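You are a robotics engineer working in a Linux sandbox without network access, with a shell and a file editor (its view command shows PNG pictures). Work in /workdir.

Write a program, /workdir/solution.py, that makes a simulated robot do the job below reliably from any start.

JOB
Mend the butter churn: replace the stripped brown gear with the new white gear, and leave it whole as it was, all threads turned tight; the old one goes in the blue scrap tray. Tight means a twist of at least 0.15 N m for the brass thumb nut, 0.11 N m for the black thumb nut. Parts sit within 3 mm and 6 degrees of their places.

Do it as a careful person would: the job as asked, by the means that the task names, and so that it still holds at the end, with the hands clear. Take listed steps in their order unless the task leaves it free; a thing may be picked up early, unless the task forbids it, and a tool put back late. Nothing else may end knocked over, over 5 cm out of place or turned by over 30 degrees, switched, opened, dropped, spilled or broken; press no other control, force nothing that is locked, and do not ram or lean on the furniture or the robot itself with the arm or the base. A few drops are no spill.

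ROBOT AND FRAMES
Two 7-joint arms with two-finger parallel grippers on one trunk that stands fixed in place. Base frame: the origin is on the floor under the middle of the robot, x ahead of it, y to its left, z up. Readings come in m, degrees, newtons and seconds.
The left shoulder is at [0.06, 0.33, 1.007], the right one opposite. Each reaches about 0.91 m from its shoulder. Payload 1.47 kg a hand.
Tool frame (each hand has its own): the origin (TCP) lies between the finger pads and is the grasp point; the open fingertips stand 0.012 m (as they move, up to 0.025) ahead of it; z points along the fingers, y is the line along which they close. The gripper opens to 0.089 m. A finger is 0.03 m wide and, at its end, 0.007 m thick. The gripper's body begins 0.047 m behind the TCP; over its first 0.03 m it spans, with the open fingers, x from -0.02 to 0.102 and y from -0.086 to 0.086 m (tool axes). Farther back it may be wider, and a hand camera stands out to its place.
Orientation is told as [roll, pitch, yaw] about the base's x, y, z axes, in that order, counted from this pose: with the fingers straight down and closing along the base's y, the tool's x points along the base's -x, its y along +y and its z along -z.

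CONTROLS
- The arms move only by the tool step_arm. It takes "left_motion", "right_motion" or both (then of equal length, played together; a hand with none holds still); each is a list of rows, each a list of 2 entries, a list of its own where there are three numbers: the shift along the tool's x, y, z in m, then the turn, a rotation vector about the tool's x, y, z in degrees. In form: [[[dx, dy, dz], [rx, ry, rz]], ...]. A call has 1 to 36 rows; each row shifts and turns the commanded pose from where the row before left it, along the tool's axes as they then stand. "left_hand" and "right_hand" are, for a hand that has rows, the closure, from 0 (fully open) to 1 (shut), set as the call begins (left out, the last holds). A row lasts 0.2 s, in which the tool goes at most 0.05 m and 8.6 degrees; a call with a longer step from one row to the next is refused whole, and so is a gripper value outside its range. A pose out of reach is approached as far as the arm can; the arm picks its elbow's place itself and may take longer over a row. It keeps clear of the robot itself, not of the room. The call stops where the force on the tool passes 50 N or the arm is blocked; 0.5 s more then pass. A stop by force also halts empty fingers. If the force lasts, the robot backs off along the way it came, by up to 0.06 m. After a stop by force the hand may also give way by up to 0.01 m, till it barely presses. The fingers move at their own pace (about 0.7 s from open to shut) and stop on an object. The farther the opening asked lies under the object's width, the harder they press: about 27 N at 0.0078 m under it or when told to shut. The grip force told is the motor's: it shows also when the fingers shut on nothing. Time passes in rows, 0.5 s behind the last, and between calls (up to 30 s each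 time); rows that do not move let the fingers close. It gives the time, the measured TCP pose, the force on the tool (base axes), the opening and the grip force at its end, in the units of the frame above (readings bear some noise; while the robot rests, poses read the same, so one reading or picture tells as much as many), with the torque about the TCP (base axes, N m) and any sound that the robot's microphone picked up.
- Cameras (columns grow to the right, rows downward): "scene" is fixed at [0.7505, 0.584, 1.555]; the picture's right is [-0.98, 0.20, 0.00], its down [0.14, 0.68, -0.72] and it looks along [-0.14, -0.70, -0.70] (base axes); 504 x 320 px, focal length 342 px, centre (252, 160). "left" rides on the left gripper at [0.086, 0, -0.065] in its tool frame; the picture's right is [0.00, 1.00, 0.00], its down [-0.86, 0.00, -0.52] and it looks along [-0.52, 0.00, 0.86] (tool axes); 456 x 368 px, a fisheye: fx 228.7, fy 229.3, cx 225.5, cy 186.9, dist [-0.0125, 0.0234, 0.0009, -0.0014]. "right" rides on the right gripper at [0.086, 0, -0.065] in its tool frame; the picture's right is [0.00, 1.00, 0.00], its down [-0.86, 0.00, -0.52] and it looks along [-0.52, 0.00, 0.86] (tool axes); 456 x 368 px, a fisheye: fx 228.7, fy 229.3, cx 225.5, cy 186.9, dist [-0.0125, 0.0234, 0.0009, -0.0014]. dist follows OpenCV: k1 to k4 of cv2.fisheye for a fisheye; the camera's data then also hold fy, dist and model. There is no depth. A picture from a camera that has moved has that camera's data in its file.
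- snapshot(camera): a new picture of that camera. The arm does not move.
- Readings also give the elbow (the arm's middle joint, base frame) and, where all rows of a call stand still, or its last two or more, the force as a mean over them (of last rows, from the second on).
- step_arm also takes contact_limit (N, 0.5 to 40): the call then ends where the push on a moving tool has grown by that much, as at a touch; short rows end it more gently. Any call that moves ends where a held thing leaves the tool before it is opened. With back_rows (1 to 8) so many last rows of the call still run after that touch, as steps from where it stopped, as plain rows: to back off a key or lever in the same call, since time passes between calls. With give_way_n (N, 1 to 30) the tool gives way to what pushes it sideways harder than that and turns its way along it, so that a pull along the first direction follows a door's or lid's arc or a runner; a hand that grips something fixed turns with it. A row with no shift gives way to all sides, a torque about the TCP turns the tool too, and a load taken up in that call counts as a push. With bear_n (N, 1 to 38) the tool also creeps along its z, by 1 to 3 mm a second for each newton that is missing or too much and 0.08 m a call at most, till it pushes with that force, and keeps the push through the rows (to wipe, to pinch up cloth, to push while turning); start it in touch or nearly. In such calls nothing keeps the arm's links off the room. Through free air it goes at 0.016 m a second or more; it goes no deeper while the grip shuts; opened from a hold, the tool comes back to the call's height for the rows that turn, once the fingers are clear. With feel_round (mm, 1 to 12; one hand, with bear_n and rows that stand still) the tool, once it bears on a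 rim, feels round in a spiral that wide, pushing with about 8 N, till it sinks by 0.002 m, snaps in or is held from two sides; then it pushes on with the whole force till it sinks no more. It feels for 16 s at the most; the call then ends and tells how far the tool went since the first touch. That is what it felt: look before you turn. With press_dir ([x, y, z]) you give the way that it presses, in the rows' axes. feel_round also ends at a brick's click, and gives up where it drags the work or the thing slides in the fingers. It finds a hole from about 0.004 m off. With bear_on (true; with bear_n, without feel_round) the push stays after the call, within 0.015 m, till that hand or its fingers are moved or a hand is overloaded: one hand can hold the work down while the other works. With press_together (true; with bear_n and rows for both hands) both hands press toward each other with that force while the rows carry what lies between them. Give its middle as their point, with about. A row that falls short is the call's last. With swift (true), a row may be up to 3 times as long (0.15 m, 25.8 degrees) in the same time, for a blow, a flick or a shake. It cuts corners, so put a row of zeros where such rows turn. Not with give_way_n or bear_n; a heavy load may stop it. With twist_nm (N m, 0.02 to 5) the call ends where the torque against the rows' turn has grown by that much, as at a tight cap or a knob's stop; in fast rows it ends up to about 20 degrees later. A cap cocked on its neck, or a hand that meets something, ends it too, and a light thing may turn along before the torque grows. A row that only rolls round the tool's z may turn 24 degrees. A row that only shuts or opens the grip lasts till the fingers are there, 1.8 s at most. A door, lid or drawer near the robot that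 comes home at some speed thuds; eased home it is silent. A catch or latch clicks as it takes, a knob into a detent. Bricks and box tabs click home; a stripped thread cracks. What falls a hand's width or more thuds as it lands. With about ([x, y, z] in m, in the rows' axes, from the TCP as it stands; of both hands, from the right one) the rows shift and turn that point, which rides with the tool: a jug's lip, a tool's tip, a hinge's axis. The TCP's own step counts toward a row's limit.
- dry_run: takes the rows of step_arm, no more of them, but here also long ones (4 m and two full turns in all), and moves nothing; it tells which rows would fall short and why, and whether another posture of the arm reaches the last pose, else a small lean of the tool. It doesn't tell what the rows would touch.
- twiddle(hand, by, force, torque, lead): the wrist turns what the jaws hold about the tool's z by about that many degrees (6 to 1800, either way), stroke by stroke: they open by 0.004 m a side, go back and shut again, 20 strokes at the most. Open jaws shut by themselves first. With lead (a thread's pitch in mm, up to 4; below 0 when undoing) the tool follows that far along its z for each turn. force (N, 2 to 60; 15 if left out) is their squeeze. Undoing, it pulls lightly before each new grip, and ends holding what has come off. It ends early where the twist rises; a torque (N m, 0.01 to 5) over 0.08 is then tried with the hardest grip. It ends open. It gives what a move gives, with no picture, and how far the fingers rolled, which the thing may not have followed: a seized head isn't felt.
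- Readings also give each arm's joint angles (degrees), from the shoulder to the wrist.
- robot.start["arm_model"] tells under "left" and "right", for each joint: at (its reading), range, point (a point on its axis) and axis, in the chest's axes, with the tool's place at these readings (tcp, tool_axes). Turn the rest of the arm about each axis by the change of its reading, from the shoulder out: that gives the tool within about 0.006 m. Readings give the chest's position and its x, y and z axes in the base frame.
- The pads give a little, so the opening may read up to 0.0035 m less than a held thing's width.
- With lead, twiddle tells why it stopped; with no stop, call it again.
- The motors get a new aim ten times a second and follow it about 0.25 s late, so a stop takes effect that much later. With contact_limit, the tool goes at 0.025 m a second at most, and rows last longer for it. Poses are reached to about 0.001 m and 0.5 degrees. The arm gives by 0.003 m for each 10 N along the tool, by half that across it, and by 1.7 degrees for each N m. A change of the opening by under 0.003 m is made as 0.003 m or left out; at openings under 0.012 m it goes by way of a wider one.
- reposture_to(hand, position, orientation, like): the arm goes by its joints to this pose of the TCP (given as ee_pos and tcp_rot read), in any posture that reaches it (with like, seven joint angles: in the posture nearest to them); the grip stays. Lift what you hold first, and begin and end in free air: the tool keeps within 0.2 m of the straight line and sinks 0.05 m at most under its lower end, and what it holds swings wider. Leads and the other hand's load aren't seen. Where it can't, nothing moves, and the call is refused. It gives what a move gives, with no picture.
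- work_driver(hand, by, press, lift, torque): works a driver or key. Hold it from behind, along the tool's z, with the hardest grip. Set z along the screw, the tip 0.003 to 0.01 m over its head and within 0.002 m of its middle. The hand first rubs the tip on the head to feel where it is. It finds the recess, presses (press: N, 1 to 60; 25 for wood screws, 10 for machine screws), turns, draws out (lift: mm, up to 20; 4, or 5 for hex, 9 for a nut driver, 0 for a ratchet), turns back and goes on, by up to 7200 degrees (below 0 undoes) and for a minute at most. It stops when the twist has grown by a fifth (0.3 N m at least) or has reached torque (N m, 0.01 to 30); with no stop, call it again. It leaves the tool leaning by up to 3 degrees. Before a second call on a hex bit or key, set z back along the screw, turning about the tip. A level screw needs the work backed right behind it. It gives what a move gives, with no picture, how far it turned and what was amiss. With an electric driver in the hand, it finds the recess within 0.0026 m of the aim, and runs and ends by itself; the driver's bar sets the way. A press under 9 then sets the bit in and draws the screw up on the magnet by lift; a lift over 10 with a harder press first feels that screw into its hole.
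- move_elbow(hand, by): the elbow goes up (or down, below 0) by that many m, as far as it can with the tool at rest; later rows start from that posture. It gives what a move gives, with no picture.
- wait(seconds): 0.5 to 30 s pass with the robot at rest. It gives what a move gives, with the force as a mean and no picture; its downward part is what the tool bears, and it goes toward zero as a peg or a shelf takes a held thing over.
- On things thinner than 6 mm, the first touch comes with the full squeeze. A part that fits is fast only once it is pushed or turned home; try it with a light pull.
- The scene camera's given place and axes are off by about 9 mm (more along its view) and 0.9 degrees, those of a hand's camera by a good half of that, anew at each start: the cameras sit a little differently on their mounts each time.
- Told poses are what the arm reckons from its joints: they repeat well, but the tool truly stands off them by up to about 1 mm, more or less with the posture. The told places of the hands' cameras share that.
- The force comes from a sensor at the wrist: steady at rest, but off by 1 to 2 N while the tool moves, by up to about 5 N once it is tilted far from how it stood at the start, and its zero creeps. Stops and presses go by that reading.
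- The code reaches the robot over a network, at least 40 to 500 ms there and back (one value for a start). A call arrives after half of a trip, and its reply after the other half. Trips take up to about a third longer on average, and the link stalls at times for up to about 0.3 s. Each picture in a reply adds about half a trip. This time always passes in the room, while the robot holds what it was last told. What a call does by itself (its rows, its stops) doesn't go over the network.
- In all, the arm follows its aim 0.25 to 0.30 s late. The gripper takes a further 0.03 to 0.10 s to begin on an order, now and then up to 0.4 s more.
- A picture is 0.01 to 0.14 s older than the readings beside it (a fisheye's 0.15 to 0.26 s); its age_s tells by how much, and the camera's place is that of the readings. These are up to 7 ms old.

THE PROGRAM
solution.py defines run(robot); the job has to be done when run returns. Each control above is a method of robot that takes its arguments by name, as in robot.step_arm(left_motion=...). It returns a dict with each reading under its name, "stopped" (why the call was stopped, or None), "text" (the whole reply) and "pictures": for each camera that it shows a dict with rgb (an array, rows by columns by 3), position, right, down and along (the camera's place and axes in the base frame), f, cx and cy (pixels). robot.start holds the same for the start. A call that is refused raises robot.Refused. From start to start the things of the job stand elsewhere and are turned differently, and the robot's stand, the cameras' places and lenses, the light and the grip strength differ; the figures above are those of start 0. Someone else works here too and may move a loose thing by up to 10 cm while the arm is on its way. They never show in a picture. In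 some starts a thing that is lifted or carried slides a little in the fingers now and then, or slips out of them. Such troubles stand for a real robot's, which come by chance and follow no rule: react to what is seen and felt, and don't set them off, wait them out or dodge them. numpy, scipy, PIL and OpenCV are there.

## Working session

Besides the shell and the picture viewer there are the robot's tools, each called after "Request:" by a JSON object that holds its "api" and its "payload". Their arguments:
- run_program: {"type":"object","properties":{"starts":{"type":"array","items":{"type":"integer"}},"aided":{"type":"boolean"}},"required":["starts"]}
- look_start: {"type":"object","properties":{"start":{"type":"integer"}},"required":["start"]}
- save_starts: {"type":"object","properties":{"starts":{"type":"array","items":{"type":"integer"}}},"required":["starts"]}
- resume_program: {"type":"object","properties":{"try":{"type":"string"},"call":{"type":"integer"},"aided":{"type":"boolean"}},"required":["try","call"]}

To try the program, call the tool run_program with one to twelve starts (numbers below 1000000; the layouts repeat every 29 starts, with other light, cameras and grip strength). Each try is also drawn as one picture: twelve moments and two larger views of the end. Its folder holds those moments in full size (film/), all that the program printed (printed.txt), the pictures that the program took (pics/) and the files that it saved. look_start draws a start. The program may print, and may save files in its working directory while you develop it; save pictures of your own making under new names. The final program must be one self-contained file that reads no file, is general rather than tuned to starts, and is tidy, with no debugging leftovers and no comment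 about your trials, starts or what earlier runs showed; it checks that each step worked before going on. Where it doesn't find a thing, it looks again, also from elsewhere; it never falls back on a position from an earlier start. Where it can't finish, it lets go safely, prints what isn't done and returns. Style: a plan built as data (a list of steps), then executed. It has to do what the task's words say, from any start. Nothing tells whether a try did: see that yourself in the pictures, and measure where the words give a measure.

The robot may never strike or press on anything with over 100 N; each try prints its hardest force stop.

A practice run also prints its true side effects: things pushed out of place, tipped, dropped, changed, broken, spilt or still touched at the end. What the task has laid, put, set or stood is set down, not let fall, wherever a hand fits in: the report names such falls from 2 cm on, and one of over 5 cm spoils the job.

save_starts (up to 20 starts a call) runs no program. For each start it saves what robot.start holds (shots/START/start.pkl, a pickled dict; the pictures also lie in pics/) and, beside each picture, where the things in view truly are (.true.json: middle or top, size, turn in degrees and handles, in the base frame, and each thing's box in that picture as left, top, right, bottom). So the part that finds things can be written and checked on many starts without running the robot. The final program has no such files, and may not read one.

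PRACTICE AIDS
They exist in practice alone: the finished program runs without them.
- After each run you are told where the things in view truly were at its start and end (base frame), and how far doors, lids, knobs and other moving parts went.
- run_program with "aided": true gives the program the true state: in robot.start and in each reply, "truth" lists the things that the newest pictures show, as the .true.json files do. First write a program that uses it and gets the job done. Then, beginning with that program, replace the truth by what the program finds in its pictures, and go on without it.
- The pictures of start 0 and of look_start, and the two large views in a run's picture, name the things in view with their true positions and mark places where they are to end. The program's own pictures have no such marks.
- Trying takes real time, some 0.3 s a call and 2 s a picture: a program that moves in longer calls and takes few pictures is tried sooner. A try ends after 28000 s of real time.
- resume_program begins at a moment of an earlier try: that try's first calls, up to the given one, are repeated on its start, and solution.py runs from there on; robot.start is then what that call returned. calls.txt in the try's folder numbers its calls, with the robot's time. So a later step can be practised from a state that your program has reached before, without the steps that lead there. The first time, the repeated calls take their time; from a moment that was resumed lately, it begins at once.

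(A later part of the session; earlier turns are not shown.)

View /tmp/m.png

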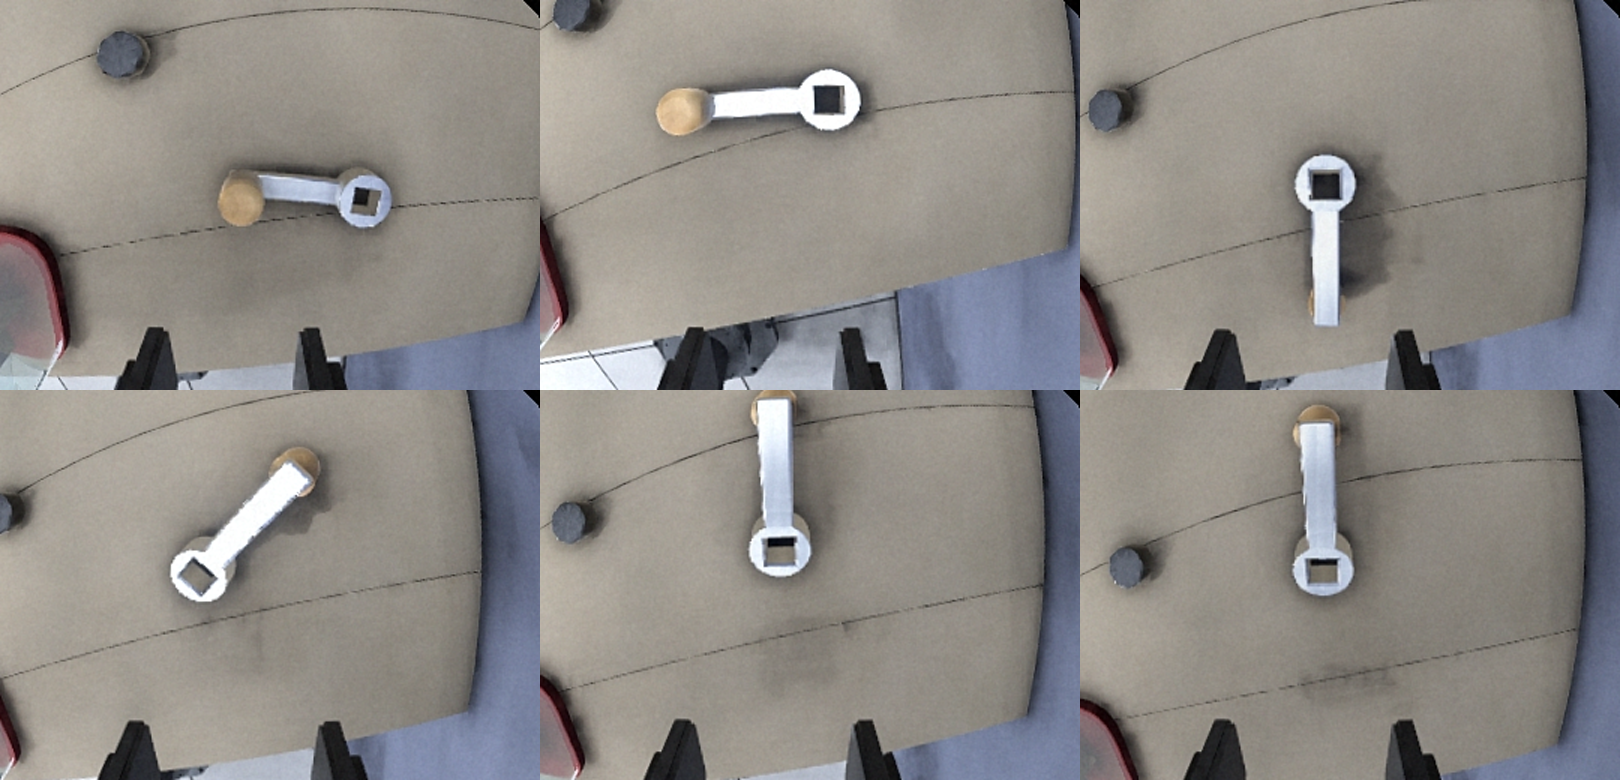

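```bash
cd /workdir && wc -l src/*.py && cat src/f_eyes.py
```

```text
  126 src/a_head.py
  136 src/b_things.py
  243 src/c_hand.py
  191 src/d_vision.py
  182 src/e_room.py
  192 src/f_eyes.py
  694 src/g_job.py
   45 src/h_run.py
 1809 total
# ---------------------------------------------------------------- finding the things

SURVEY = [(0.57, -0.33, 30.0), (0.57, -0.11, 30.0), (0.57, 0.11, 30.0),     # x, y and tilt of the right hand
          (0.68, 0.02, 40.0), (0.70, -0.18, 40.0), (0.70, -0.34, 40.0), (0.48, -0.2, 30.0)]
SEEN = 0.42             # the least score of a thing that is there
STANDING = 0.87         # and of one that stands on its foot, seen from close by


class Scout:
    """Moves the hands through free air and keeps the things' places up to date."""

    def __init__(self, robot):
        self.robot, self.things = robot, make_things()
        self.churn, self.tray = self.things["churn"], self.things["tray"]
        self.cover, self.crank = self.things["cover"], self.things["crank"]
        self.left, self.right = Hand(robot, "left"), Hand(robot, "right")
        self.room, self.upright = Room(self.things), Grip(self.right)
        self.crank_turn, self.overviews = 0.0, []

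    def check(self, hand, stopped=None):
        """Makes sure that a move went through and that the hand still has its load."""
        thing = hand.held
        if thing and abs(hand.opening - thing.width) > 0.005:
            hand.give_up("lost")
            hand.grip(wide_for(thing))
            hand.feel(0.03, 5, step=0.005)
            raise Trouble(f"the {thing.name} has slipped out of the {hand.side} hand")
        if stopped:
            raise Trouble(f"the {hand.side} hand was stopped: {stopped}")

    def go(self, hand, goal, opening=None, ignore=(), settle=0):
        if not hand.held and hand.reading("grip_force") > 5:
            hand.grip(hand.opening + 0.02)
        other = self.left if hand is self.right else self.right
        if goal is not hand.rest and norm(other.aim[:3] - other.rest[:3]) > 0.01:
            self.go(other, other.rest)
        path = self.room.route(hand, goal, max(hand.opening, opening or 0.0), ignore)
        if path is None or not self.travel(hand, path, opening=opening, settle=settle):
            hand.dead_ends = np.vstack([hand.dead_ends, goal])
            hand.feel(0.015, 5, step=0.005)     # so that the next attempt begins higher up
            raise Trouble(f"the {hand.side} hand has no clear way")

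    def travel(self, hand, path, **options):
        """Follows a path, in halves where the elbow has to be set anew on the way; tells whether it had room."""
        if hand.set_elbow(path, self.room.wall) > -0.005:
            self.check(hand, hand.move(*path, **options))
            return True
        poses = sampled([hand.aim, *path], 0.035, 8.0)
        return len(poses) > 4 and all(self.travel(hand, half, **options) for half in np.array_split(poses, 2))

    def snap(self, hand):
        return View(self.robot.snapshot(camera=hand.side)["pictures"][hand.side], hand.mount, free_view(hand))

    def marks(self, thing):
        if thing is not self.churn or self.cover.where != "churn":
            return thing.marks
        marks = [Mark(COVERED, "red", 0.9, "far")]
        for nut in (nut for nut in self.things.values() if nut.pitch and nut.where == "churn"):
            x, z = nut.seat
            marks.append(Mark(cylinder(nut.width, z, z + nut.height, x), nut.marks[0].colour, 0.2, ""))
        return marks

    def seat_of(self, thing):
        turn = self.crank_turn if thing is self.crank else 0.0
        return np.r_[point_of(self.churn.place, *thing.seat), self.churn.place[3] + turn]

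    def note(self, thing, place):
        """Notes a thing's place, and that of what it carries."""
        for other in self.things.values():
            if thing is self.tray and other.where == "tray":
                other.place[:2] += place[:2] - thing.place[:2]
        thing.place = place
        for other in self.things.values():
            if thing is self.churn and other.where == "churn":
                other.place = self.seat_of(other)

    def spot(self, thing, views, cells, least=SEEN):
        """Looks for a thing on the table in these views; gives its place, or None."""
        beneath = (self.cover, self.tray) if thing.where == "lost" else (self.cover,)      # it may lie on these
        bare = [t for t in self.things.values() if t.where == thing.name or t in beneath and t.where == "table"]
        for view in views:
            view.hide([] if thing is self.churn else self.room.standing([thing, *bare]))
        allowed = np.min([norm(cells - hand.shoulder) for hand in (self.left, self.right)], 0) < 1.1
        if self.room.inland is not None:
            allowed &= self.room.read(self.room.inland, cells) > 0.01
        yaws = [0.0] if thing.round else np.arange(0.0, 180.0 if thing is self.tray else 360.0, 7.5)
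        if thing is self.churn and thing.place is not None:
            yaws = thing.place[3] + np.arange(-60.0, 61.0, 7.5)
        score, place = search(views, self.marks(thing), cells, yaws, allowed)
        return place if score > least else None

    def overview(self, index):
        x, y, tilt = SURVEY[index]
        pose = tool_pose(np.array([x, y, self.right.shoulder[2] + 0.14]), 180.0, tilt)
        if self.room.inland is None:
            self.check(self.right, self.right.move(pose, settle=1))
        else:
            if index == 0:      # each round of the table winds the arm up a little
                self.go(self.right, self.right.rest)
                self.right.straighten()
            self.go(self.right, pose, settle=1)
        return self.snap(self.right)

    def survey(self):
        """Looks over the table for its height and extent, the churn, the tray and the new gear."""
        views = self.overviews = [self.overview(index) for index in range(3)]

        def agreement(z):
            blue = np.sort([view.plan("blue", grid(MAP_LOW, MAP_HIGH, 0.01, z)) for view in views], 0)
            return blue[-2].sum() / (blue[-1].sum() + 10)

        self.room.table_z = max(np.arange(0.5, 0.95, 0.01), key=agreement) - TRAY.top / 2
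        self.find(self.churn, views)
        place, _ = fit(views, self.marks(self.churn), self.churn.place, free=(0, 1, 2, 3), spans=(8, 5, 3, 2))
        self.room.table_z = place[2]
        self.note(self.churn, place)
        self.read_table()

    def read_table(self):
        self.find(self.tray, self.overviews)
        self.room.map_table(self.overviews)
        self.find(self.things["white gear"], self.overviews)

    def find(self, thing, views=()):
        """Searches the whole table, in the given views and then from more and more viewpoints."""
        views = list(views)
        for index in range(len(views), len(SURVEY) + 1):
            place = self.spot(thing, views, self.room.cells()) if len(views) > 1 else None
            if place is not None:
                return self.note(thing, place)
            views += [self.overview(index)] if index < len(SURVEY) else []
        raise Trouble(f"the {thing.name} is nowhere to be seen")

    def locate(self, hand, thing, yaw=None, height=0.19):
        """Takes a close look at a thing, till it is seen where it was last noted; gives that view."""
        marks = self.marks(thing)
        for _ in range(4):
            points = placed(np.vstack([mark.solid.shell(0.012) for mark in marks if mark.edge]), thing.place)
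            wanted = hand.outward(thing.place) if yaw is None else yaw
            self.go(hand, self.room.viewpoint(hand, thing, points, wanted, height), settle=1)
            view = self.snap(hand)
            place = self.spot(thing, [view], self.round_about(thing, 0.19))
            if place is None:
                self.find(thing)
                continue
            starts = [place, thing.place] if thing is self.churn else [place]     # the cover may merge with its red
            fits = [fit([view], marks, start, free=(0, 1) if thing.round else (0, 1, 3)) for start in starts]
            place, share = max(fits, key=lambda pair: pair[1])
            moved = norm(place[:2] - thing.place[:2])
            self.note(thing, place)
            if moved < 0.02 and (share > 0.3 or not hand.calibrated or thing.where == "lost"):
                return view
        raise Trouble(f"the {thing.name} can't be made out")

    def round_about(self, thing, distance):
        return grid(thing.place - distance, thing.place + distance, 0.002, self.room.table_z)

    def hand_near(self, thing):
        return self.left if thing.place[1] > 0.2 else self.right

    def lie_of(self, thing):
        """Finds a part that has fallen; tells how it lies and where to take it, unless it stands on its foot."""
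        try:
            view = self.locate(self.hand_near(thing), thing, height=0.16)
        except Trouble:
            self.find(thing)
            raise
        if thing.lies and self.spot(thing, [view], self.round_about(thing, 0.12), STANDING) is None:
            ground = self.round_about(thing, max(thing.radius, thing.height) + 0.012)
            return best_lie(view, thing, ground[self.room.read(self.room.inland, ground) > 0.005])
        if thing.pitch and shows_hole(view, thing):
            return Lie(180.0), thing.place
        return None, thing.place

    def in_place(self, hand, thing):
        """Whether the hand's camera, from where it is, sees a thing's outline where it was noted."""
        place, share = fit([self.snap(hand)], thing.marks, thing.place, spans=(12, 6, 3))
        return share > 0.3 and norm(place[:2] - thing.place[:2]) < 0.012

    def calibrate(self, hand, thing, free=(0, 1, 3)):
        """Finds how the hand's camera sits on its mount, from several views of one thing."""
        views, places = [], []
        for turn, height in ((0, 0.3), (-80, 0.19), (0, 0.17), (80, 0.19)):
            views.append(self.locate(hand, thing, hand.outward(thing.place) + turn, height))
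            places.append(thing.place)
        place, share = fit(views, self.marks(thing), thing.place, free, (5, 3, 1.5, 1.5), places)
        if share < 0.7 or np.abs(hand.mount[:3]).max() > 0.025 or np.ptp(places, axis=0)[:2].max() > 0.03:
            hand.mount[:] = 0
            raise Trouble(f"the views of the {thing.name} don't agree")
        self.note(thing, place)
        hand.calibrated = True
        return views
```

```bash
cd /workdir && cat src/g_job.py
```

```text
# ---------------------------------------------------------------- handling things on the table

TILTS = (0.0, 8.0, 16.0, 24.0, 31.0, 38.0, 45.0)
RIGHTING = (-15.0, 60.0)        # the tilts at which a fallen part is picked up and set down
CLEAR = 0.016           # between a carried part and what it passes over
ASTRIDE = 0.012         # an opening for touching, which has room for the post
NEEDS = (ROOMY + 0.008, ROOMY, 2 * LEAST_GAP)       # room round a free spot, from the wished to the least
CHURN_MOVES = sorted(product((0.0, -0.04, 0.04), np.arange(-0.15, 0.16, 0.05), (0.0,), (0.0, -30.0, 30.0, -55.0, 55.0)),
                     key=lambda move: norm(move[:2]) + abs(move[3]) / 800)
CHURN_GRIP_X = -0.008   # where the gripper's body clears the black nut


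class Handler(Scout):
    """Picks things up and sets them down."""

    def __init__(self, robot):
        super().__init__(robot)
        self.churn_home = None

    def seize(self, hand, thing):
        if "churn" in (thing.name, thing.where):
            hand.comply(6, opening=0.0)
        else:
            hand.grip(0.0)
        if abs(hand.opening - thing.width) > 0.003:
            self.release(hand, thing)
            raise Trouble(f"the {hand.side} hand has missed the {thing.name}")

    def release(self, hand, thing, back=0.03):
        hand.grip(wide_for(thing))
        self.check(hand, hand.move(backed(hand.aim, back)))

    def come_down(self, hand, thing, pose, distance):
        """Brings the open fingers round a thing."""
        self.go(hand, backed(pose, distance), opening=wide_for(thing), settle=1)
        if hand.move(pose, step=0.005, contact_limit=5, settle=1):
            hand.move(backed(hand.aim, distance))
            raise Trouble(f"something is in the way of the fingers at the {thing.name}")

    def grasp(self, way, thing, need=LEAST_GAP, place=None):
        """The pose with which a thing on the table is taken, where it is or at another place, and the room there."""
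        place = thing.place if place is None else place
        turns = ALL_ROUND if thing.round else self.turns_for(thing) if way == self.upright else np.array([0.0, 180.0])
        return self.room.grasp(way, thing, place, need, turns + (0.0 if thing.round else place[3]))

    def turns_for(self, thing):
        """The hand's yaws against a thing's own with which the wrist can have it on the churn."""
        seat = self.seat_of(thing)
        return np.array([turn for turn in (0.0, 180.0)
                         if abs(wrap(seat[3] + turn - self.right.outward(seat))) <= WRIST_RANGE + 8])

    def pick(self, way, thing):
        hand = way.hand
        if not hand.calibrated:
            self.calibrate(hand, self.tray)
        pose, _ = self.grasp(way, thing)
        self.locate(hand, thing, None if pose is None else pose[3], 0.16)
        pose, _ = self.grasp(way, thing)
        if pose is None:
            raise Trouble(f"the {hand.side} hand can't get at the {thing.name}")
        self.come_down(hand, thing, pose, min(thing.height, 0.04) + 0.015)
        self.seize(hand, thing)
        if thing.pitch and not way.tilt:
            self.centre(hand, thing)
        hand.take(thing, way)
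        hand.hold[1] = 0.0
        self.check(hand, hand.move(shifted(hand.aim, dz=0.025), step=0.0125))

    def centre(self, hand, nut):
        """Centres a nut between the fingers by a second grip across the first, where there is room to turn."""
        for turn in (90, -90, 60, -60):
            poses = sampled([hand.aim, shifted(hand.aim, yaw=turn)], 1.0, 5.0)
            at_elbow = hand.elbow_room(hand.reading("joint angles"), poses, self.room.wall)
            if min(self.room.access(hand, poses, nut).min(), at_elbow) > 2 * LEAST_GAP:
                hand.grip(nut.width + 0.012)
                hand.roll(poses[-1, 3])
                self.seize(hand, nut)
                nut.place[:2] = hand.pose[:2]
                return

    def hover_over(self, hand, place, need=LEAST_GAP):
        """The pose that has the held thing a little over a place, if there is room and a way there."""
        pose, _ = self.room.grasp(hand.way, hand.held, place, need)
        if pose is None:
            return None
        pose = shifted(hand.pose_for(place, pose[3]), dz=hand.held.slack + CLEAR)
        return pose if self.room.route(hand, pose, hand.opening) else None

    def put(self, hand, place, where="table"):
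        """Sets the held thing down by touch."""
        thing, pose = hand.held, self.hover_over(hand, place)
        if pose is None:
            raise Trouble(f"the {hand.side} hand can't get to the {where}")
        self.go(hand, pose)
        touched = hand.feel(-thing.slack - CLEAR - 0.018, 3, step=0.004)
        self.check(hand)
        rests = touched and hand.held_place[2] < place[2] + thing.slack + 0.002
        if not rests or (where == "tray" and not self.in_place(hand, self.tray)):
            hand.move(shifted(pose, dz=0.01))
            raise Trouble(f"the {thing.name} doesn't come to rest where it should")
        hand.give_up(where)
        thing.place[2] = place[2]
        self.release(hand, thing, min(thing.height, 0.04) + 0.015)

    def free_spots(self, thing, near, *ways):
        """Spots where all these grips have room for a thing, and that room; roomy ones first."""
        for need, spot in product(NEEDS, self.room.spots(thing, near, ways)):
            if all(self.room.grasp(way, thing, spot, need)[1] for way in ways):
                yield spot, need

    def lay_aside(self, hand, near, *ways, suits=None):
        """Sets what the hand holds on a free spot, from where its own grip and these others can take it again."""
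        thing = hand.held
        for spot, need in self.free_spots(thing, near, hand.way, *ways):
            pose = self.hover_over(hand, spot, need) if self.leaves_room(thing, spot) else None
            if pose is not None:
                place = np.r_[spot[:3], pose[3] + hand.hold[3]]
                if all(self.grasp(way, thing, need, place)[1] for way in ways) and (suits is None or suits(place)):
                    return self.put(hand, spot)
        raise Trouble(f"there is no room for the {thing.name}")

    def leaves_room(self, thing, spot):
        """Whether the cover, if it has yet to come off, will find a spot with a thing at this one."""
        if self.cover.where != "churn" or self.things["brown gear"].where != "churn":
            return True
        spots = self.room.spots(self.cover, self.churn.place, [self.upright])
        return any(self.room.grasp(self.upright, self.cover, other, 2 * LEAST_GAP)[1]
                   for other in spots[norm(spots - spot) > 0.06 + thing.radius])

    def ways(self, thing, place=None, need=LEAST_GAP):
        """The grips that can take a thing where it is, or else have it at a place, each with its merit."""
        merits, backs = {}, (0.0, 0.012) if thing.tall else (0.0,)
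        for hand, tilt, back in product((self.right, self.left), TILTS, backs):
            way = Grip(hand, tilt, back)
            _, room = self.grasp(way, thing, need) if place is None else self.room.grasp(way, thing, place, need)
            if room:
                merits[way] = 1000 * room - 0.3 * tilt - 600 * back - 4 * (not hand.calibrated)
        return merits

    def relay(self, thing, firsts, lasts):
        """The best short chain of grips from the first ones to the last, each sharing a spot with the next."""
        def meet(a, b):
            if (a, b) not in known:
                known[a, b] = any(self.free_spots(thing, thing.place, a, b))
            return known[a, b]

        known, bridges = {}, [[]] + [[Grip(self.right, tilt)] for tilt in TILTS[3::2]]
        ends = sorted(product(firsts, lasts), key=lambda ends: -firsts[ends[0]] - lasts[ends[1]])
        chains = [[a] for a, b in ends if a == b] + [[a, *bridge, b] for bridge in bridges for a, b in ends[:6]]
        for chain in chains:
            if all(map(meet, chain, chain[1:])):
                return chain
        raise Trouble(f"the {thing.name} can't be brought where it has to go")

    def hand_on(self, thing, chain, near):
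        """Passes a thing along a chain of grips, by way of the table, till it stands ready for the last one."""
        for way, following in zip(chain, chain[1:]):
            if thing.where != "hand":
                self.pick(way, thing)
            self.lay_aside(way.hand, near, following)

    def at_hand(self, thing):
        return self.grasp(self.upright, thing, 2 * LEAST_GAP)[1] > 0

    def free_up(self, thing):
        """Sees to it that some grip has room to take a thing from the table."""
        if self.at_hand(thing) or self.ways(thing, need=ROOMY if thing.tall else LEAST_GAP):
            return
        moved = (thing is self.crank and self.move_by_knob()) or (not thing.tall and self.drag(thing))
        if not moved and not self.make_way(thing, lambda: self.ways(thing, need=ROOMY)):
            self.clear_round(thing)

    def move_by_knob(self):
        """Carries the crank by its knob to where its hub can be taken; tells whether a hand had room for that."""
        def frees_hub(place):
            crank.place = np.r_[point_of(place, -KNOB.x), place[3]]
            return self.ways(crank, need=ROOMY)

        crank = self.crank
        knob = replace(crank, solids=tuple(replace(solid, x=solid.x - KNOB.x) for solid in crank.solids), round=True,
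                       width=KNOB.width, grip_z=0.043, place=np.r_[point_of(crank.place, KNOB.x), crank.place[3]])
        crank.where = "lost"        # till it is seen again
        if not self.ways(knob):
            self.make_way(knob, lambda: self.ways(knob, need=ROOMY))
        ways = self.ways(knob)
        if ways:
            way = max(ways, key=ways.get)
            self.come_down(way.hand, knob, self.grasp(way, knob)[0], 0.04)
            self.seize(way.hand, knob)
            self.carry_off(knob, way, frees_hub)
        self.retrieve(crank)
        return bool(ways)

    def carry_off(self, thing, way, suits=None):
        """Lifts what the fingers have just closed on, and sets it down on a free spot with that grip."""
        hand = way.hand
        hand.take(thing, way)
        self.check(hand, hand.move(shifted(hand.aim, dz=0.04), step=0.0125))
        self.lay_aside(hand, thing.place, *([self.upright] if hand is self.right else []), suits=suits)

    def clear_round(self, thing):
        """Lays the parts that hem a thing in farther off."""
        reserved, self.room.reserved = self.room.reserved, [thing.place]
        for other in self.room.standing([thing]):
            close = thing.distance(placed(other.shell(0.01), other.place)).min() < 0.04
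            ways = self.ways(other) if close and other.seat and other.where == "table" else {}
            if ways:
                way = max(ways, key=ways.get)
                self.pick(way, other)
                self.lay_aside(way.hand, other.place)
        self.room.reserved = reserved

    def bring_near(self, thing):
        """Brings a part to where the upright right hand can take it."""
        self.free_up(thing)
        if not self.at_hand(thing):
            self.hand_on(thing, self.relay(thing, self.ways(thing), {self.upright: 0}), thing.place)

    def drag(self, thing):
        """Slides a flat thing as little as will let a grip take it; tells whether that could be done."""
        start, top = thing.place, point_of(thing.place, z=thing.face[1])
        for length, way in product((0.035, 0.06, 0.09, 0.13), heading(ALL_ROUND[::2])[:, :2]):
            thing.place = start + [*length * way, 0.0, 0.0]
            helps = self.room.read(self.room.inland, thing.place[None])[0] > 0.04 and self.ways(thing, need=ROOMY)
            thing.place = start
            for tilt, hand, turn in product(TILTS, (self.right, self.left), (0.0, 90.0, -90.0)) if helps else ():
                pose = tool_pose(top + 0.03 * UP, hand.outward(top) + turn, tilt)
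                track = sampled([pose, shifted(pose, *length * way)], 0.008, 5.0)
                clear = self.room.gaps(hand, track, ASTRIDE, load_of(thing, start, pose), [thing]).min() > 0
                if clear and self.room.route(hand, shifted(pose, dz=0.015), ASTRIDE):
                    self.press_and_slide(hand, thing, pose, length * way)
                    return True
        return False

    def press_and_slide(self, hand, thing, pose, shift):
        hand.grip(ASTRIDE)
        self.go(hand, shifted(pose, dz=0.015), settle=1)
        if not hand.feel(-0.03, 3):
            raise Trouble(f"the {thing.name} isn't felt")
        start = shifted(hand.aim, dz=-0.002)
        self.check(hand, hand.move(start, shifted(start, *shift), shifted(start, *shift, dz=0.02), step=0.006))
        thing.place[:2] += shift
        self.locate(hand, thing, height=0.16)

    def tip_back(self, thing, place):
        """Takes a part that lies with its top toward the place's yaw, and sets it down tipped back by the wrist.

        A part that the hands can't take that way round is only brought nearer.  Tells where it is then.
        """
        def choice(need=LEAST_GAP):
            for way, turns, fallen.width, last_tilt in plans:
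                pose, _ = self.room.grasp(way, fallen, place, need, place[3] + turns)
                if pose is not None:
                    return way.hand, pose, last_tilt
            return None

        size = min(max(thing.radius, 0.7 * thing.height), 0.035)
        fallen = Thing(thing.name, (cylinder(2 * size, 0.0, 0.03),), (), True, grip_z=0.028, slack=0.03, place=place)
        hands = (self.right, self.left)
        plans = [(Grip(hand, tilt), 180.0 + np.array(turns), 0.03, RIGHTING[1])
                 for tilt, hand, turns in product((RIGHTING[0], 0.0), hands, ([0.0], [-10.0, 10.0]))]
        plans += [(Grip(hand, tilt), 180.0 + np.linspace(-spread, spread, 13), min(2 * size, 0.06), tilt)
                  for spread, tilt, hand in product((45.0, 120.0), (*TILTS, RIGHTING[1] - 5), hands)]
        if not (choice() or self.make_way(fallen, lambda: choice(ROOMY))):
            raise Trouble(f"the {thing.name} lies out of reach")
        hand, pose, last_tilt = choice()
        self.come_down(hand, fallen, pose, 0.05)
        if hand.grip(0.0) < 0.008:
            raise Trouble(f"the {hand.side} hand has missed the {thing.name}")
        fallen.width = hand.opening
        self.carry_off(fallen, Grip(hand, last_tilt))
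        return fallen.place

    # ------------------------------------------------------------ moving the churn

    def make_way(self, thing, reached):
        """Moves the churn as little as will do, if it is what keeps the hands from a thing; tells whether it was."""
        churn, start = self.churn, self.churn.place
        others = [thing, *(other for other in self.room.standing([churn]) if other.where != "churn")]
        for place in start + CHURN_MOVES[1:]:
            if self.churn_fits(place) and self.churn_passes(place, others):
< truncated lines 282-379 >
...k.marks
        cells = grid(seat - 0.1, seat + 0.1, 0.002, seat[2])
        _, place = search([view], marks, cells, np.arange(0.0, 360.0, 5.0), norm(cells - seat[:3]) < 0.002)
        place, _ = fit([view], marks, np.r_[seat[:3], place[3]], free=(3,))
        self.crank_turn = wrap(place[3] - self.churn.place[3])
        self.note(self.churn, self.churn.place)

    def seat_pose(self, thing, yaw, above=0.0):
        position = point_of(self.seat_of(thing), z=thing.grip_z + above)
        return tool_pose(position, self.right.wrist_yaw(position, yaw))

    # ------------------------------------------------------------ taking apart

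    def reserve_spot(self):
        """Keeps the safest spot on the table free for the cover, of which the fingers get the least hold."""
        spots = self.free_spots(self.cover, self.churn.place + BESIDE_CHURN, self.upright)
        self.room.reserved = [spot for spot, _ in islice(spots, 1)]

    def remove(self, name):
        thing = self.things[name]
        if thing is self.cover:
            self.room.reserved = []
        if thing.where == "churn":
            self.take_off(thing)
        for hand in (self.right, self.left):
            if hand.held is thing:
                self.lay_aside(hand, self.churn.place + BESIDE_CHURN)

    def scrap(self, name):
        """Takes a gear off the churn and stands it in the tray, by way of the table where the tray is far."""
        gear = self.things[name]
        if gear.where == "tray":
            return
        holder = self.left if self.left.held else self.right
        if gear.where == "hand":
            self.locate(holder, self.tray, height=0.22)
        elif gear.where == "table":
            self.free_up(gear)
        firsts = {"churn": {self.upright: 0}, "hand": {holder.way: 0}}.get(gear.where) or self.ways(gear)
        chain = self.relay(gear, firsts, self.ways(gear, self.tray_floor()))
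        hand = chain[-1].hand
        if gear.where == "churn":
            if len(chain) == 1:
                self.locate(hand, self.tray, height=0.22)
            self.take_off(gear)
        self.hand_on(gear, chain, self.tray.place)
        if gear.where == "table":
            if hand.calibrated:
                self.locate(hand, self.tray, height=0.22)
            self.pick(chain[-1], gear)
        self.put(hand, self.tray_floor(), "tray")
        view = self.locate(hand, self.tray, height=0.22)
        gear.where = "lost"
        place = self.spot(gear, [view], self.round_about(self.tray, 0.09))
        if place is None or not self.in_tray(place):
            raise Trouble(f"the {gear.name} isn't seen in the tray")
        gear.where = "tray"

    def tray_floor(self):
        return self.tray.place + [0.0, 0.0, TRAY_FLOOR, 0.0]

    def in_tray(self, place):
        return self.tray.distance(place[:3] + TRAY_FLOOR * UP) < 0

    def take_off(self, thing):
        hand = self.right
        if thing is self.crank:
            self.read_crank()
        else:
            self.locate(hand, self.churn)
        seat = self.seat_of(thing)
        above = 0.0
        if thing.pitch:
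            hand.set_elbow([self.seat_pose(thing, hand.outward(seat) + WRIST_RANGE)], self.room.wall)
            above = max(self.feel_top(thing), 0.0)
        yaw = hand.outward(seat) - 65.0 * bool(thing.pitch) if thing.round else seat[3] + self.turns_for(thing)[0]
        self.come_down(hand, thing, self.seat_pose(thing, yaw, above), min(thing.height, 0.035) + 0.004)
        self.seize(hand, thing)
        if thing.pitch:
            self.unscrew(thing, above / thing.pitch)
        thing.place[2] = hand.pose[2] - thing.grip_z
        hand.take(thing, self.upright)
        start = hand.aim
        stuck = hand.feel(seat[2] + thing.lift + CLEAR - thing.place[2], 8, step=0.005)
        self.check(hand)
        if stuck:
            hand.move(start, step=0.005, contact_limit=8)
            hand.give_up("churn")
            self.release(hand, thing)
            raise Trouble(f"the {thing.name} doesn't come off")

    # ------------------------------------------------------------ threads

    def follow(self, nut):
        """Corrects a nut's place along the line on which the fingers have centred on it."""
        pose = self.right.pose
        line = heading(pose[3] + 90.0)
        nut.place[:3] += line * dot(pose[:3] - nut.place[:3], line)

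    def regrip(self, nut, yaw, turns):
        """Takes a new hold of a nut that is so many turns from its seat; tells the wrist's twist without it."""
        hand = self.right
        self.follow(nut)
        nut.place[2] = self.seat_of(nut)[2] + max(turns, 0.0) * nut.pitch
        hand.grip(nut.width + 0.012)
        hand.aim = hand.pose
        hand.move(np.r_[hand.aim[:2], nut.place[2] + nut.grip_z + 0.001, hand.aim[3:]])
        hand.roll(yaw)
        hand.move(tool_pose(point_of(nut.place, z=nut.grip_z + 0.001), yaw), settle=2)
        idle = hand.reading("ft_torque")[2]
        self.seize(hand, nut)
        self.follow(nut)
        return idle

    def on_thread(self):
        """Tugs lightly at the nut in the hand."""
        hand, start = self.right, self.right.aim
        fast = hand.feel(0.01, 3.5, step=0.0007)
        if fast:
            hand.move(start)
        return fast

    def unscrew(self, nut, turns):
        hand = self.right
        middle = hand.outward(hand.aim)
        while turns < 2 * THREAD_TURNS:
            self.regrip(nut, middle - WRIST_RANGE, turns)
            hand.roll(middle + WRIST_RANGE, STROKE_RATE, 3, give_way_n=1)
            turns += WRIST_RANGE / 180
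            if turns > THREAD_TURNS - 1.5 and not self.on_thread():
                return
        self.release(hand, nut)
        raise Trouble(f"the {nut.name} doesn't come off its thread")

    def start_thread(self, nut):
        """Turns the held nut under a light push till its thread has caught."""
        hand = self.right
        middle, start = hand.outward(hand.aim), hand.aim
        for _ in range(3):
            cocked = hand.roll(middle - WRIST_RANGE, STROKE_RATE, 3, give_way_n=1, bear_n=4, twist_nm=0.08)
            self.check(hand)
            if not cocked and self.on_thread():
                return
            hand.roll(middle + WRIST_RANGE, STROKE_RATE, 3, give_way_n=1)
        hand.feel(start[2] + 0.012 - hand.aim[2], 8)
        raise Trouble(f"the {nut.name} doesn't catch its thread")

    def screw_down(self, nut):
        hand, turns, spare = self.right, THREAD_TURNS - WRIST_RANGE / 180, 0.025
        middle = hand.outward(hand.aim)
        while turns > -4:
            self.regrip(nut, middle + WRIST_RANGE, turns)
            seated = hand.roll(middle - WRIST_RANGE, STROKE_RATE, 3, give_way_n=1, twist_nm=0.08)
            turns -= WRIST_RANGE / 180
            if seated:
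                if self.tighten(nut, self.regrip(nut, middle + 60, turns)) >= nut.tight + spare:
                    return
                spare = max(spare - 0.01, 0.005)        # a weak grip slips soon over the twist asked for
        self.release(hand, nut)
        raise Trouble(f"the {nut.name} doesn't get tight")

    def tighten(self, nut, idle):
        """Turns on in small steps till the twist is well over that asked for; tells what the wrist read twice.

        The hand bears down, so that the churn neither slides nor rocks, as long as the fingertips stay clear of it.
        """
        hand, twists, lowest = self.right, [0.0, 0.0], self.right.aim[2] - 0.0025
        while len(twists) < 15 and min(twists[-2:]) < nut.tight + 0.045 and hand.aim[2] > lowest:
            hand.roll(hand.aim[3] - 4, rate=2, settle=2, give_way_n=3, bear_n=4)
            twists.append(hand.reading("ft_torque")[2] - idle)
        hand.comply(4)
        return sorted(twists)[-2]

    # ------------------------------------------------------------ putting together

    def install(self, name):
        thing, hand = self.things[name], self.right
        self.remove(name)
        if thing is self.crank:
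            self.square_gear()
        self.bring_near(thing)
        seat = self.seat_of(thing)
        self.locate(hand, self.churn, hand.outward(seat) + 45.0 * bool(thing.pitch) if thing.round
                    else seat[3] + self.turns_for(thing)[0])
        self.pick(self.upright, thing)
        self.insert(thing)
        if thing.pitch:
            self.start_thread(thing)
            hand.give_up("churn")
            self.screw_down(thing)
        else:
            hand.comply(8, bear_n=6)
            hand.give_up("churn")
        self.note(self.churn, self.churn.place + np.r_[thing.place[:2] - self.seat_of(thing)[:2], 0.0, 0.0])
        self.release(hand, thing, min(thing.height, 0.025) + 0.014)
        if self.feel_top(thing) > 0.002:
            raise Trouble(f"the {thing.name} isn't down on its seat")

    def insert(self, thing):
        """Lowers the held thing into its seat.  Where it stands on the post, the likeliest other place is tried.

        After a near miss the hole's lead-in nudges the hand toward the right place.
        """
        hand, seat = self.right, self.seat_of(thing)
        yaw = hand.outward(seat) + WRIST_RANGE * bool(thing.pitch) if thing.round else seat[3] - hand.hold[3]
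        home = hand.pose_for(seat, hand.wrist_yaw(seat, yaw))
        self.go(hand, shifted(home, dz=thing.lift + CLEAR), settle=2)
        force, play, nudge = (3, 0.0006, 0.9) if thing.pitch else (9, 0.001, 0.5)
        offsets = grid([-0.005] * 2, [0.0051] * 2, 0.0001)[..., :2]
        belief = prior = bell(norm(offsets), 0.0014)
        top = thing.lift
        for _ in range(12):
            tried, idle = hand.pose[:2] - home[:2], hand.reading("force")[:2]
            touched = hand.feel(home[2] - 0.011 - hand.aim[2], force, step=0.002 if thing.pitch else 0.004)
            self.check(hand)
            height = hand.pose[2] - home[2]
            if not touched or height < -0.004:
                break
            if height < (top - thing.lift + THREAD_TURNS * thing.pitch + 0.0015 if thing.pitch else thing.slack):
                return
            if height > top + 0.002:        # it has slid in the fingers: it may have been in the hole before
                top, belief = height, prior
            miss = norm(offsets - tried)
            lead_in = nudge * unit(offsets - tried) * ramp(miss, 0.0021, 0.0015)[..., None]
            agreement = bell(norm(hand.reading("force")[:2] - idle - lead_in), 0.35)
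            belief = belief * (0.05 + ramp(miss, 0.7 * play, 1.4 * play)) * (0.1 + agreement)
            chance = ndimage.gaussian_filter(belief, 0.6 * play / 0.0001)
            offset = offsets[np.unravel_index(np.argmax(chance), chance.shape)]
            self.check(hand, hand.move(shifted(home, *tried, dz=top + 0.005), step=0.01, settle=1))
            self.check(hand, hand.move(shifted(home, *offset, dz=top + 0.005), settle=2))
        hand.feel(home[2] + top + CLEAR - hand.aim[2], 8, step=0.005)
        raise Trouble(f"the {thing.name} doesn't go on")

    def square_gear(self):
        """Turns the gear's square so that its flats lie as the crank's will."""
        hand, gear = self.right, self.things["white gear"]
        self.locate(hand, self.churn)
        self.crank_turn = self.crank_home
        seat = self.seat_of(gear)
        yaw = hand.outward(seat) + wrap(self.seat_of(self.crank)[3] - hand.outward(seat), 90.0)
        pose = tool_pose(point_of(seat, z=SQUARE.bottom + 0.002 + tips_ahead(SQUARE.width)), yaw)
        self.come_down(hand, gear, pose, 0.03)
        if hand.grip(0.0) > SQUARE.width + 0.0015:
            hand.grip(0.032)
            hand.roll(yaw + 40)
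            hand.grip(0.0)
            hand.roll(yaw, rate=10)
        flat = abs(hand.opening - SQUARE.width) < 0.0015
        self.release(hand, gear)
        if not flat:
            raise Trouble("the fingers don't find the flats of the gear")

    def point_crank(self):
        """Turns the crank back by its hub if it no longer points as it did."""
        hand, crank = self.right, self.crank
        for _ in range(3):
            self.read_crank()
            off = wrap(self.crank_turn - self.crank_home)
            if abs(off) < 4:
                return
            self.come_down(hand, crank, self.seat_pose(crank, crank.place[3] + self.turns_for(crank)[0]), 0.04)
            self.seize(hand, crank)
            hand.roll(hand.aim[3] - off, STROKE_RATE, 3, give_way_n=1, twist_nm=0.1)
            self.release(hand, crank, 0.04)
        raise Trouble("the crank doesn't point as it did")

    # ------------------------------------------------------------ after trouble, and at the end

    def recover(self):
        """Looks for what has slipped out of a hand, and at the parts that it may have hit."""
        for thing in self.things.values():
            if thing.where == "lost":
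                self.let_go()
                self.retrieve(thing)
                for other in self.room.standing([thing, self.churn]):
                    if thing.where == other.where == "table" and norm(other.place[:2] - thing.place[:2]) < 0.12:
                        self.locate(self.hand_near(other), other, height=0.16)

    def retrieve(self, thing):
        """Takes a part that has dropped back onto its seat; one that has fallen further is stood on its foot."""
        if norm(thing.place[:2] - self.seat_of(thing)[:2]) < 0.006:
            thing.where = "churn"
            self.note(self.churn, self.churn.place)
            with suppress(Trouble):
                return self.take_off(thing)
        thing.where, thing.place[2], top = "lost", self.room.table_z, 0.0
        for _ in range(6):
            lie, place = self.lie_of(thing)
            scrapped = self.in_tray(place) and thing.name == "brown gear"
            if lie is None or scrapped:
                thing.where = "tray" if scrapped else "table"
                return
            if thing.pitch:     # both ends look alike, so it is tipped on the way that it was tipped before
                place[3] = top + wrap(place[3] - top, 180.0) * (lie.tip < 180)
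            thing.place = self.tip_back(thing, place)
            top = thing.place[3]
        raise Trouble(f"the {thing.name} can't be stood up")

    def empty_hands(self):
        for hand in (self.left, self.right):
            if hand.held:
                self.lay_aside(hand, hand.aim)

    def let_go(self):
        """Lowers what a hand still holds till it rests on something, and opens the fingers."""
        for hand in (self.left, self.right):
            if hand.held:
                hand.feel(self.room.table_z - 0.01 - hand.held_place[2], 3, step=0.005)
                hand.give_up("table")
            if hand.reading("grip_force") > 5:
                hand.grip(hand.opening + 0.02)
                hand.feel(0.03, 5, step=0.005)

    def clear_hands(self):
        for hand in (self.left, self.right):
            self.go(hand, hand.rest)
```

```bash
cd /workdir && sed -n 278,385p src/g_job.py && cat src/h_run.py
```

```text
        churn, start = self.churn, self.churn.place
        others = [thing, *(other for other in self.room.standing([churn]) if other.where != "churn")]
        for place in start + CHURN_MOVES[1:]:
            if self.churn_fits(place) and self.churn_passes(place, others):
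                self.note(churn, place)
                helps = reached()
                self.note(churn, start)
                if helps:
                    self.shift_churn(place)
                    return True
        return False

    def churn_grip(self, place):
        """The pose that holds the churn by its housing, with the camera over the handle."""
        return tool_pose(point_of(place, CHURN_GRIP_X, self.churn.grip_z), self.right.wrist_yaw(place, place[3]))

    def churn_fits(self, place):
        """Whether the churn would stand on the table at a place, where the right hand can hold it and work on it."""
        above = [tool_pose(point_of(place, solid.x, solid.top + 0.05), 180.0) for solid in (STUD, POST)]
        poses = np.array([self.churn_grip(place), *above])
        return (self.room.read(self.room.inland, placed(self.churn.shell(0.01), place)).min() > 0.01
                and self.room.gaps(self.right, poses, FULL_OPENING, NO_LOAD, self.things.values()).min() > 0)

    def churn_passes(self, place, others):
        """Whether the churn keeps clear of other things on its way to a place, or draws away from them."""
        track = np.array([placed(self.churn.shell(0.01), at) for at in np.linspace(self.churn.place, place, 7)])
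        gaps = [other.distance(track).min(1) for other in others]
        return all(gap.min() >= min(gap[0] - 0.001, MARGIN) for gap in gaps)

    def shift_churn(self, place):
        """Lifts the churn just clear of the table, and stands it at a place close by."""
        hand, churn = self.right, self.churn
        self.locate(hand, churn, churn.place[3])
        self.come_down(hand, churn, self.churn_grip(churn.place), 0.06)
        self.seize(hand, churn)
        hand.take(churn, self.upright)
        end = hand.pose_for(place, place[3] - hand.hold[3])
        path = shifted(hand.aim, dz=0.009), shifted(end, dz=0.009), shifted(end, dz=-0.002)
        stopped = hand.move(*path, step=0.003, turn=3.0)
        hand.give_up("table")
        self.note(churn, np.r_[churn.place[:2], place[2], churn.place[3]])
        self.release(hand, churn, 0.06)
        self.check(hand, stopped)
        self.locate(hand, churn, place[3])
        if norm(churn.place[:2] - place[:2]) > 0.01 or abs(churn.place[3] - place[3]) > 6:
            raise Trouble("the churn hasn't come along")

    def restore_churn(self):
        """Brings the churn back if it was moved or has crept, unless a part that has yet to go on lies in the way."""
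        self.locate(self.right, self.churn)
        off = self.churn.place - self.churn_home
        loose = [thing for thing in self.things.values() if thing.seat and thing.where == "table"]
        if (norm(off[:2]) > 0.025 or abs(off[3]) > 15) and self.churn_passes(self.churn_home, loose):
            self.shift_churn(self.churn_home)


# ---------------------------------------------------------------- the job

THREAD_TURNS = 6.0      # from a nut's first catch to its seat
BESIDE_CHURN = np.array([0.0, -0.17, 0.0, 0.0])     # about where its parts are laid
STROKE_RATE = 9.5       # degrees a row; slow enough for the hand to give way, so that the churn stands still


class Job(Handler):
    """The steps of the repair.  Each can be begun again after trouble, from the state that the things are in."""

    def __init__(self, robot):
        super().__init__(robot)
        self.crank_home = 0.0

    def get_ready(self):
        for hand in (self.left, self.right):
            hand.straighten()

    def take_measure(self):
        """Calibrates the right camera on the churn, and feels the churn's height."""
        views = self.calibrate(self.right, self.churn, free=(0, 1, 2, 3))
        place = self.churn.place + [0, 0, self.feel_top(self.things["black nut"], 0.03), 0]
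        self.room.table_z = place[2]
        self.note(self.churn, fit(views, self.marks(self.churn), place, seen=[self.churn.place] * len(views))[0])
        self.read_table()
        self.read_crank()
        self.churn_home, self.crank_home = self.churn.place.copy(), self.crank_turn

    def feel_top(self, thing, doubt=0.012):
        """Touches a part on the churn with the fingertips, astride its post; tells how far it is above its seat."""
        hand = self.right
        top = point_of(self.seat_of(thing), *thing.face) + tips_ahead(ASTRIDE) * UP
        pose = tool_pose(top + doubt * UP, hand.wrist_yaw(top, hand.aim[3]))
        self.go(hand, pose, ignore=[thing], settle=1)
        touched = hand.grip(ASTRIDE) < ASTRIDE + 0.004 and hand.feel(-2 * doubt, 2.5, step=0.0015)
        above = hand.pose[2] - top[2]
        hand.move(pose)
        if not touched:
            raise Trouble(f"the {thing.name} isn't felt")
        return above

    def read_crank(self):
        """Notes which way the crank points on the churn, from a view in which it lies across."""
        middle = self.right.outward(self.churn.place)
        view = self.locate(self.right, self.churn, middle + wrap(self.crank.place[3] + 90 - middle, 180.0))
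        seat, marks = self.seat_of(self.crank), self.crank.marks
        cells = grid(seat - 0.1, seat + 0.1, 0.002, seat[2])
        _, place = search([view], marks, cells, np.arange(0.0, 360.0, 5.0), norm(cells - seat[:3]) < 0.002)
        place, _ = fit([view], marks, np.r_[seat[:3], place[3]], free=(3,))
        self.crank_turn = wrap(place[3] - self.churn.place[3])
        self.note(self.churn, self.churn.place)

PLAN = [
    ("straighten the arms", Job.get_ready),
    ("survey the table", Job.survey),
    ("measure the churn", Job.take_measure),
    ("choose a spot for the cover", Job.reserve_spot),
    ("take off the black nut", Job.remove, "black nut"),
    ("take off the crank", Job.remove, "crank"),
    ("take off the brass nut", Job.remove, "brass nut"),
    ("take off the cover", Job.remove, "cover"),
    ("put the brown gear in the tray", Job.scrap, "brown gear"),
    ("fit the white gear", Job.install, "white gear"),
    ("stand the churn where it stood", Job.restore_churn),
    ("fit the cover", Job.install, "cover"),
    ("screw on the brass nut", Job.install, "brass nut"),
    ("fit the crank", Job.install, "crank"),
    ("screw on the black nut", Job.install, "black nut"),
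    ("stand the churn where it stood", Job.restore_churn),
    ("point the crank as it was", Job.point_crank),
    ("take the hands away", Job.clear_hands)]
WIND_UP = [
    ("set down what is held", Job.empty_hands),
    ("let go", Job.let_go),
    ("take the hands away", Job.clear_hands)]
ATTEMPTS = 6


def attempt(job, title, step, *arguments):
    """Tells whether a step went through."""
    try:
        step(job, *arguments)
        return True
    except Exception as trouble:
        print(f"Trouble at '{title}': {trouble}")
        return False


def run(robot):
    job = Job(robot)
    for number, entry in enumerate(PLAN):
        if not any(attempt(job, entry[0], Job.recover) and attempt(job, *entry) for _ in range(ATTEMPTS)):
            for closing in WIND_UP:
                attempt(job, *closing)
            print("Not done:", "; ".join(title for title, *_ in PLAN[number:]))
            return
    print("The churn is mended.")
```

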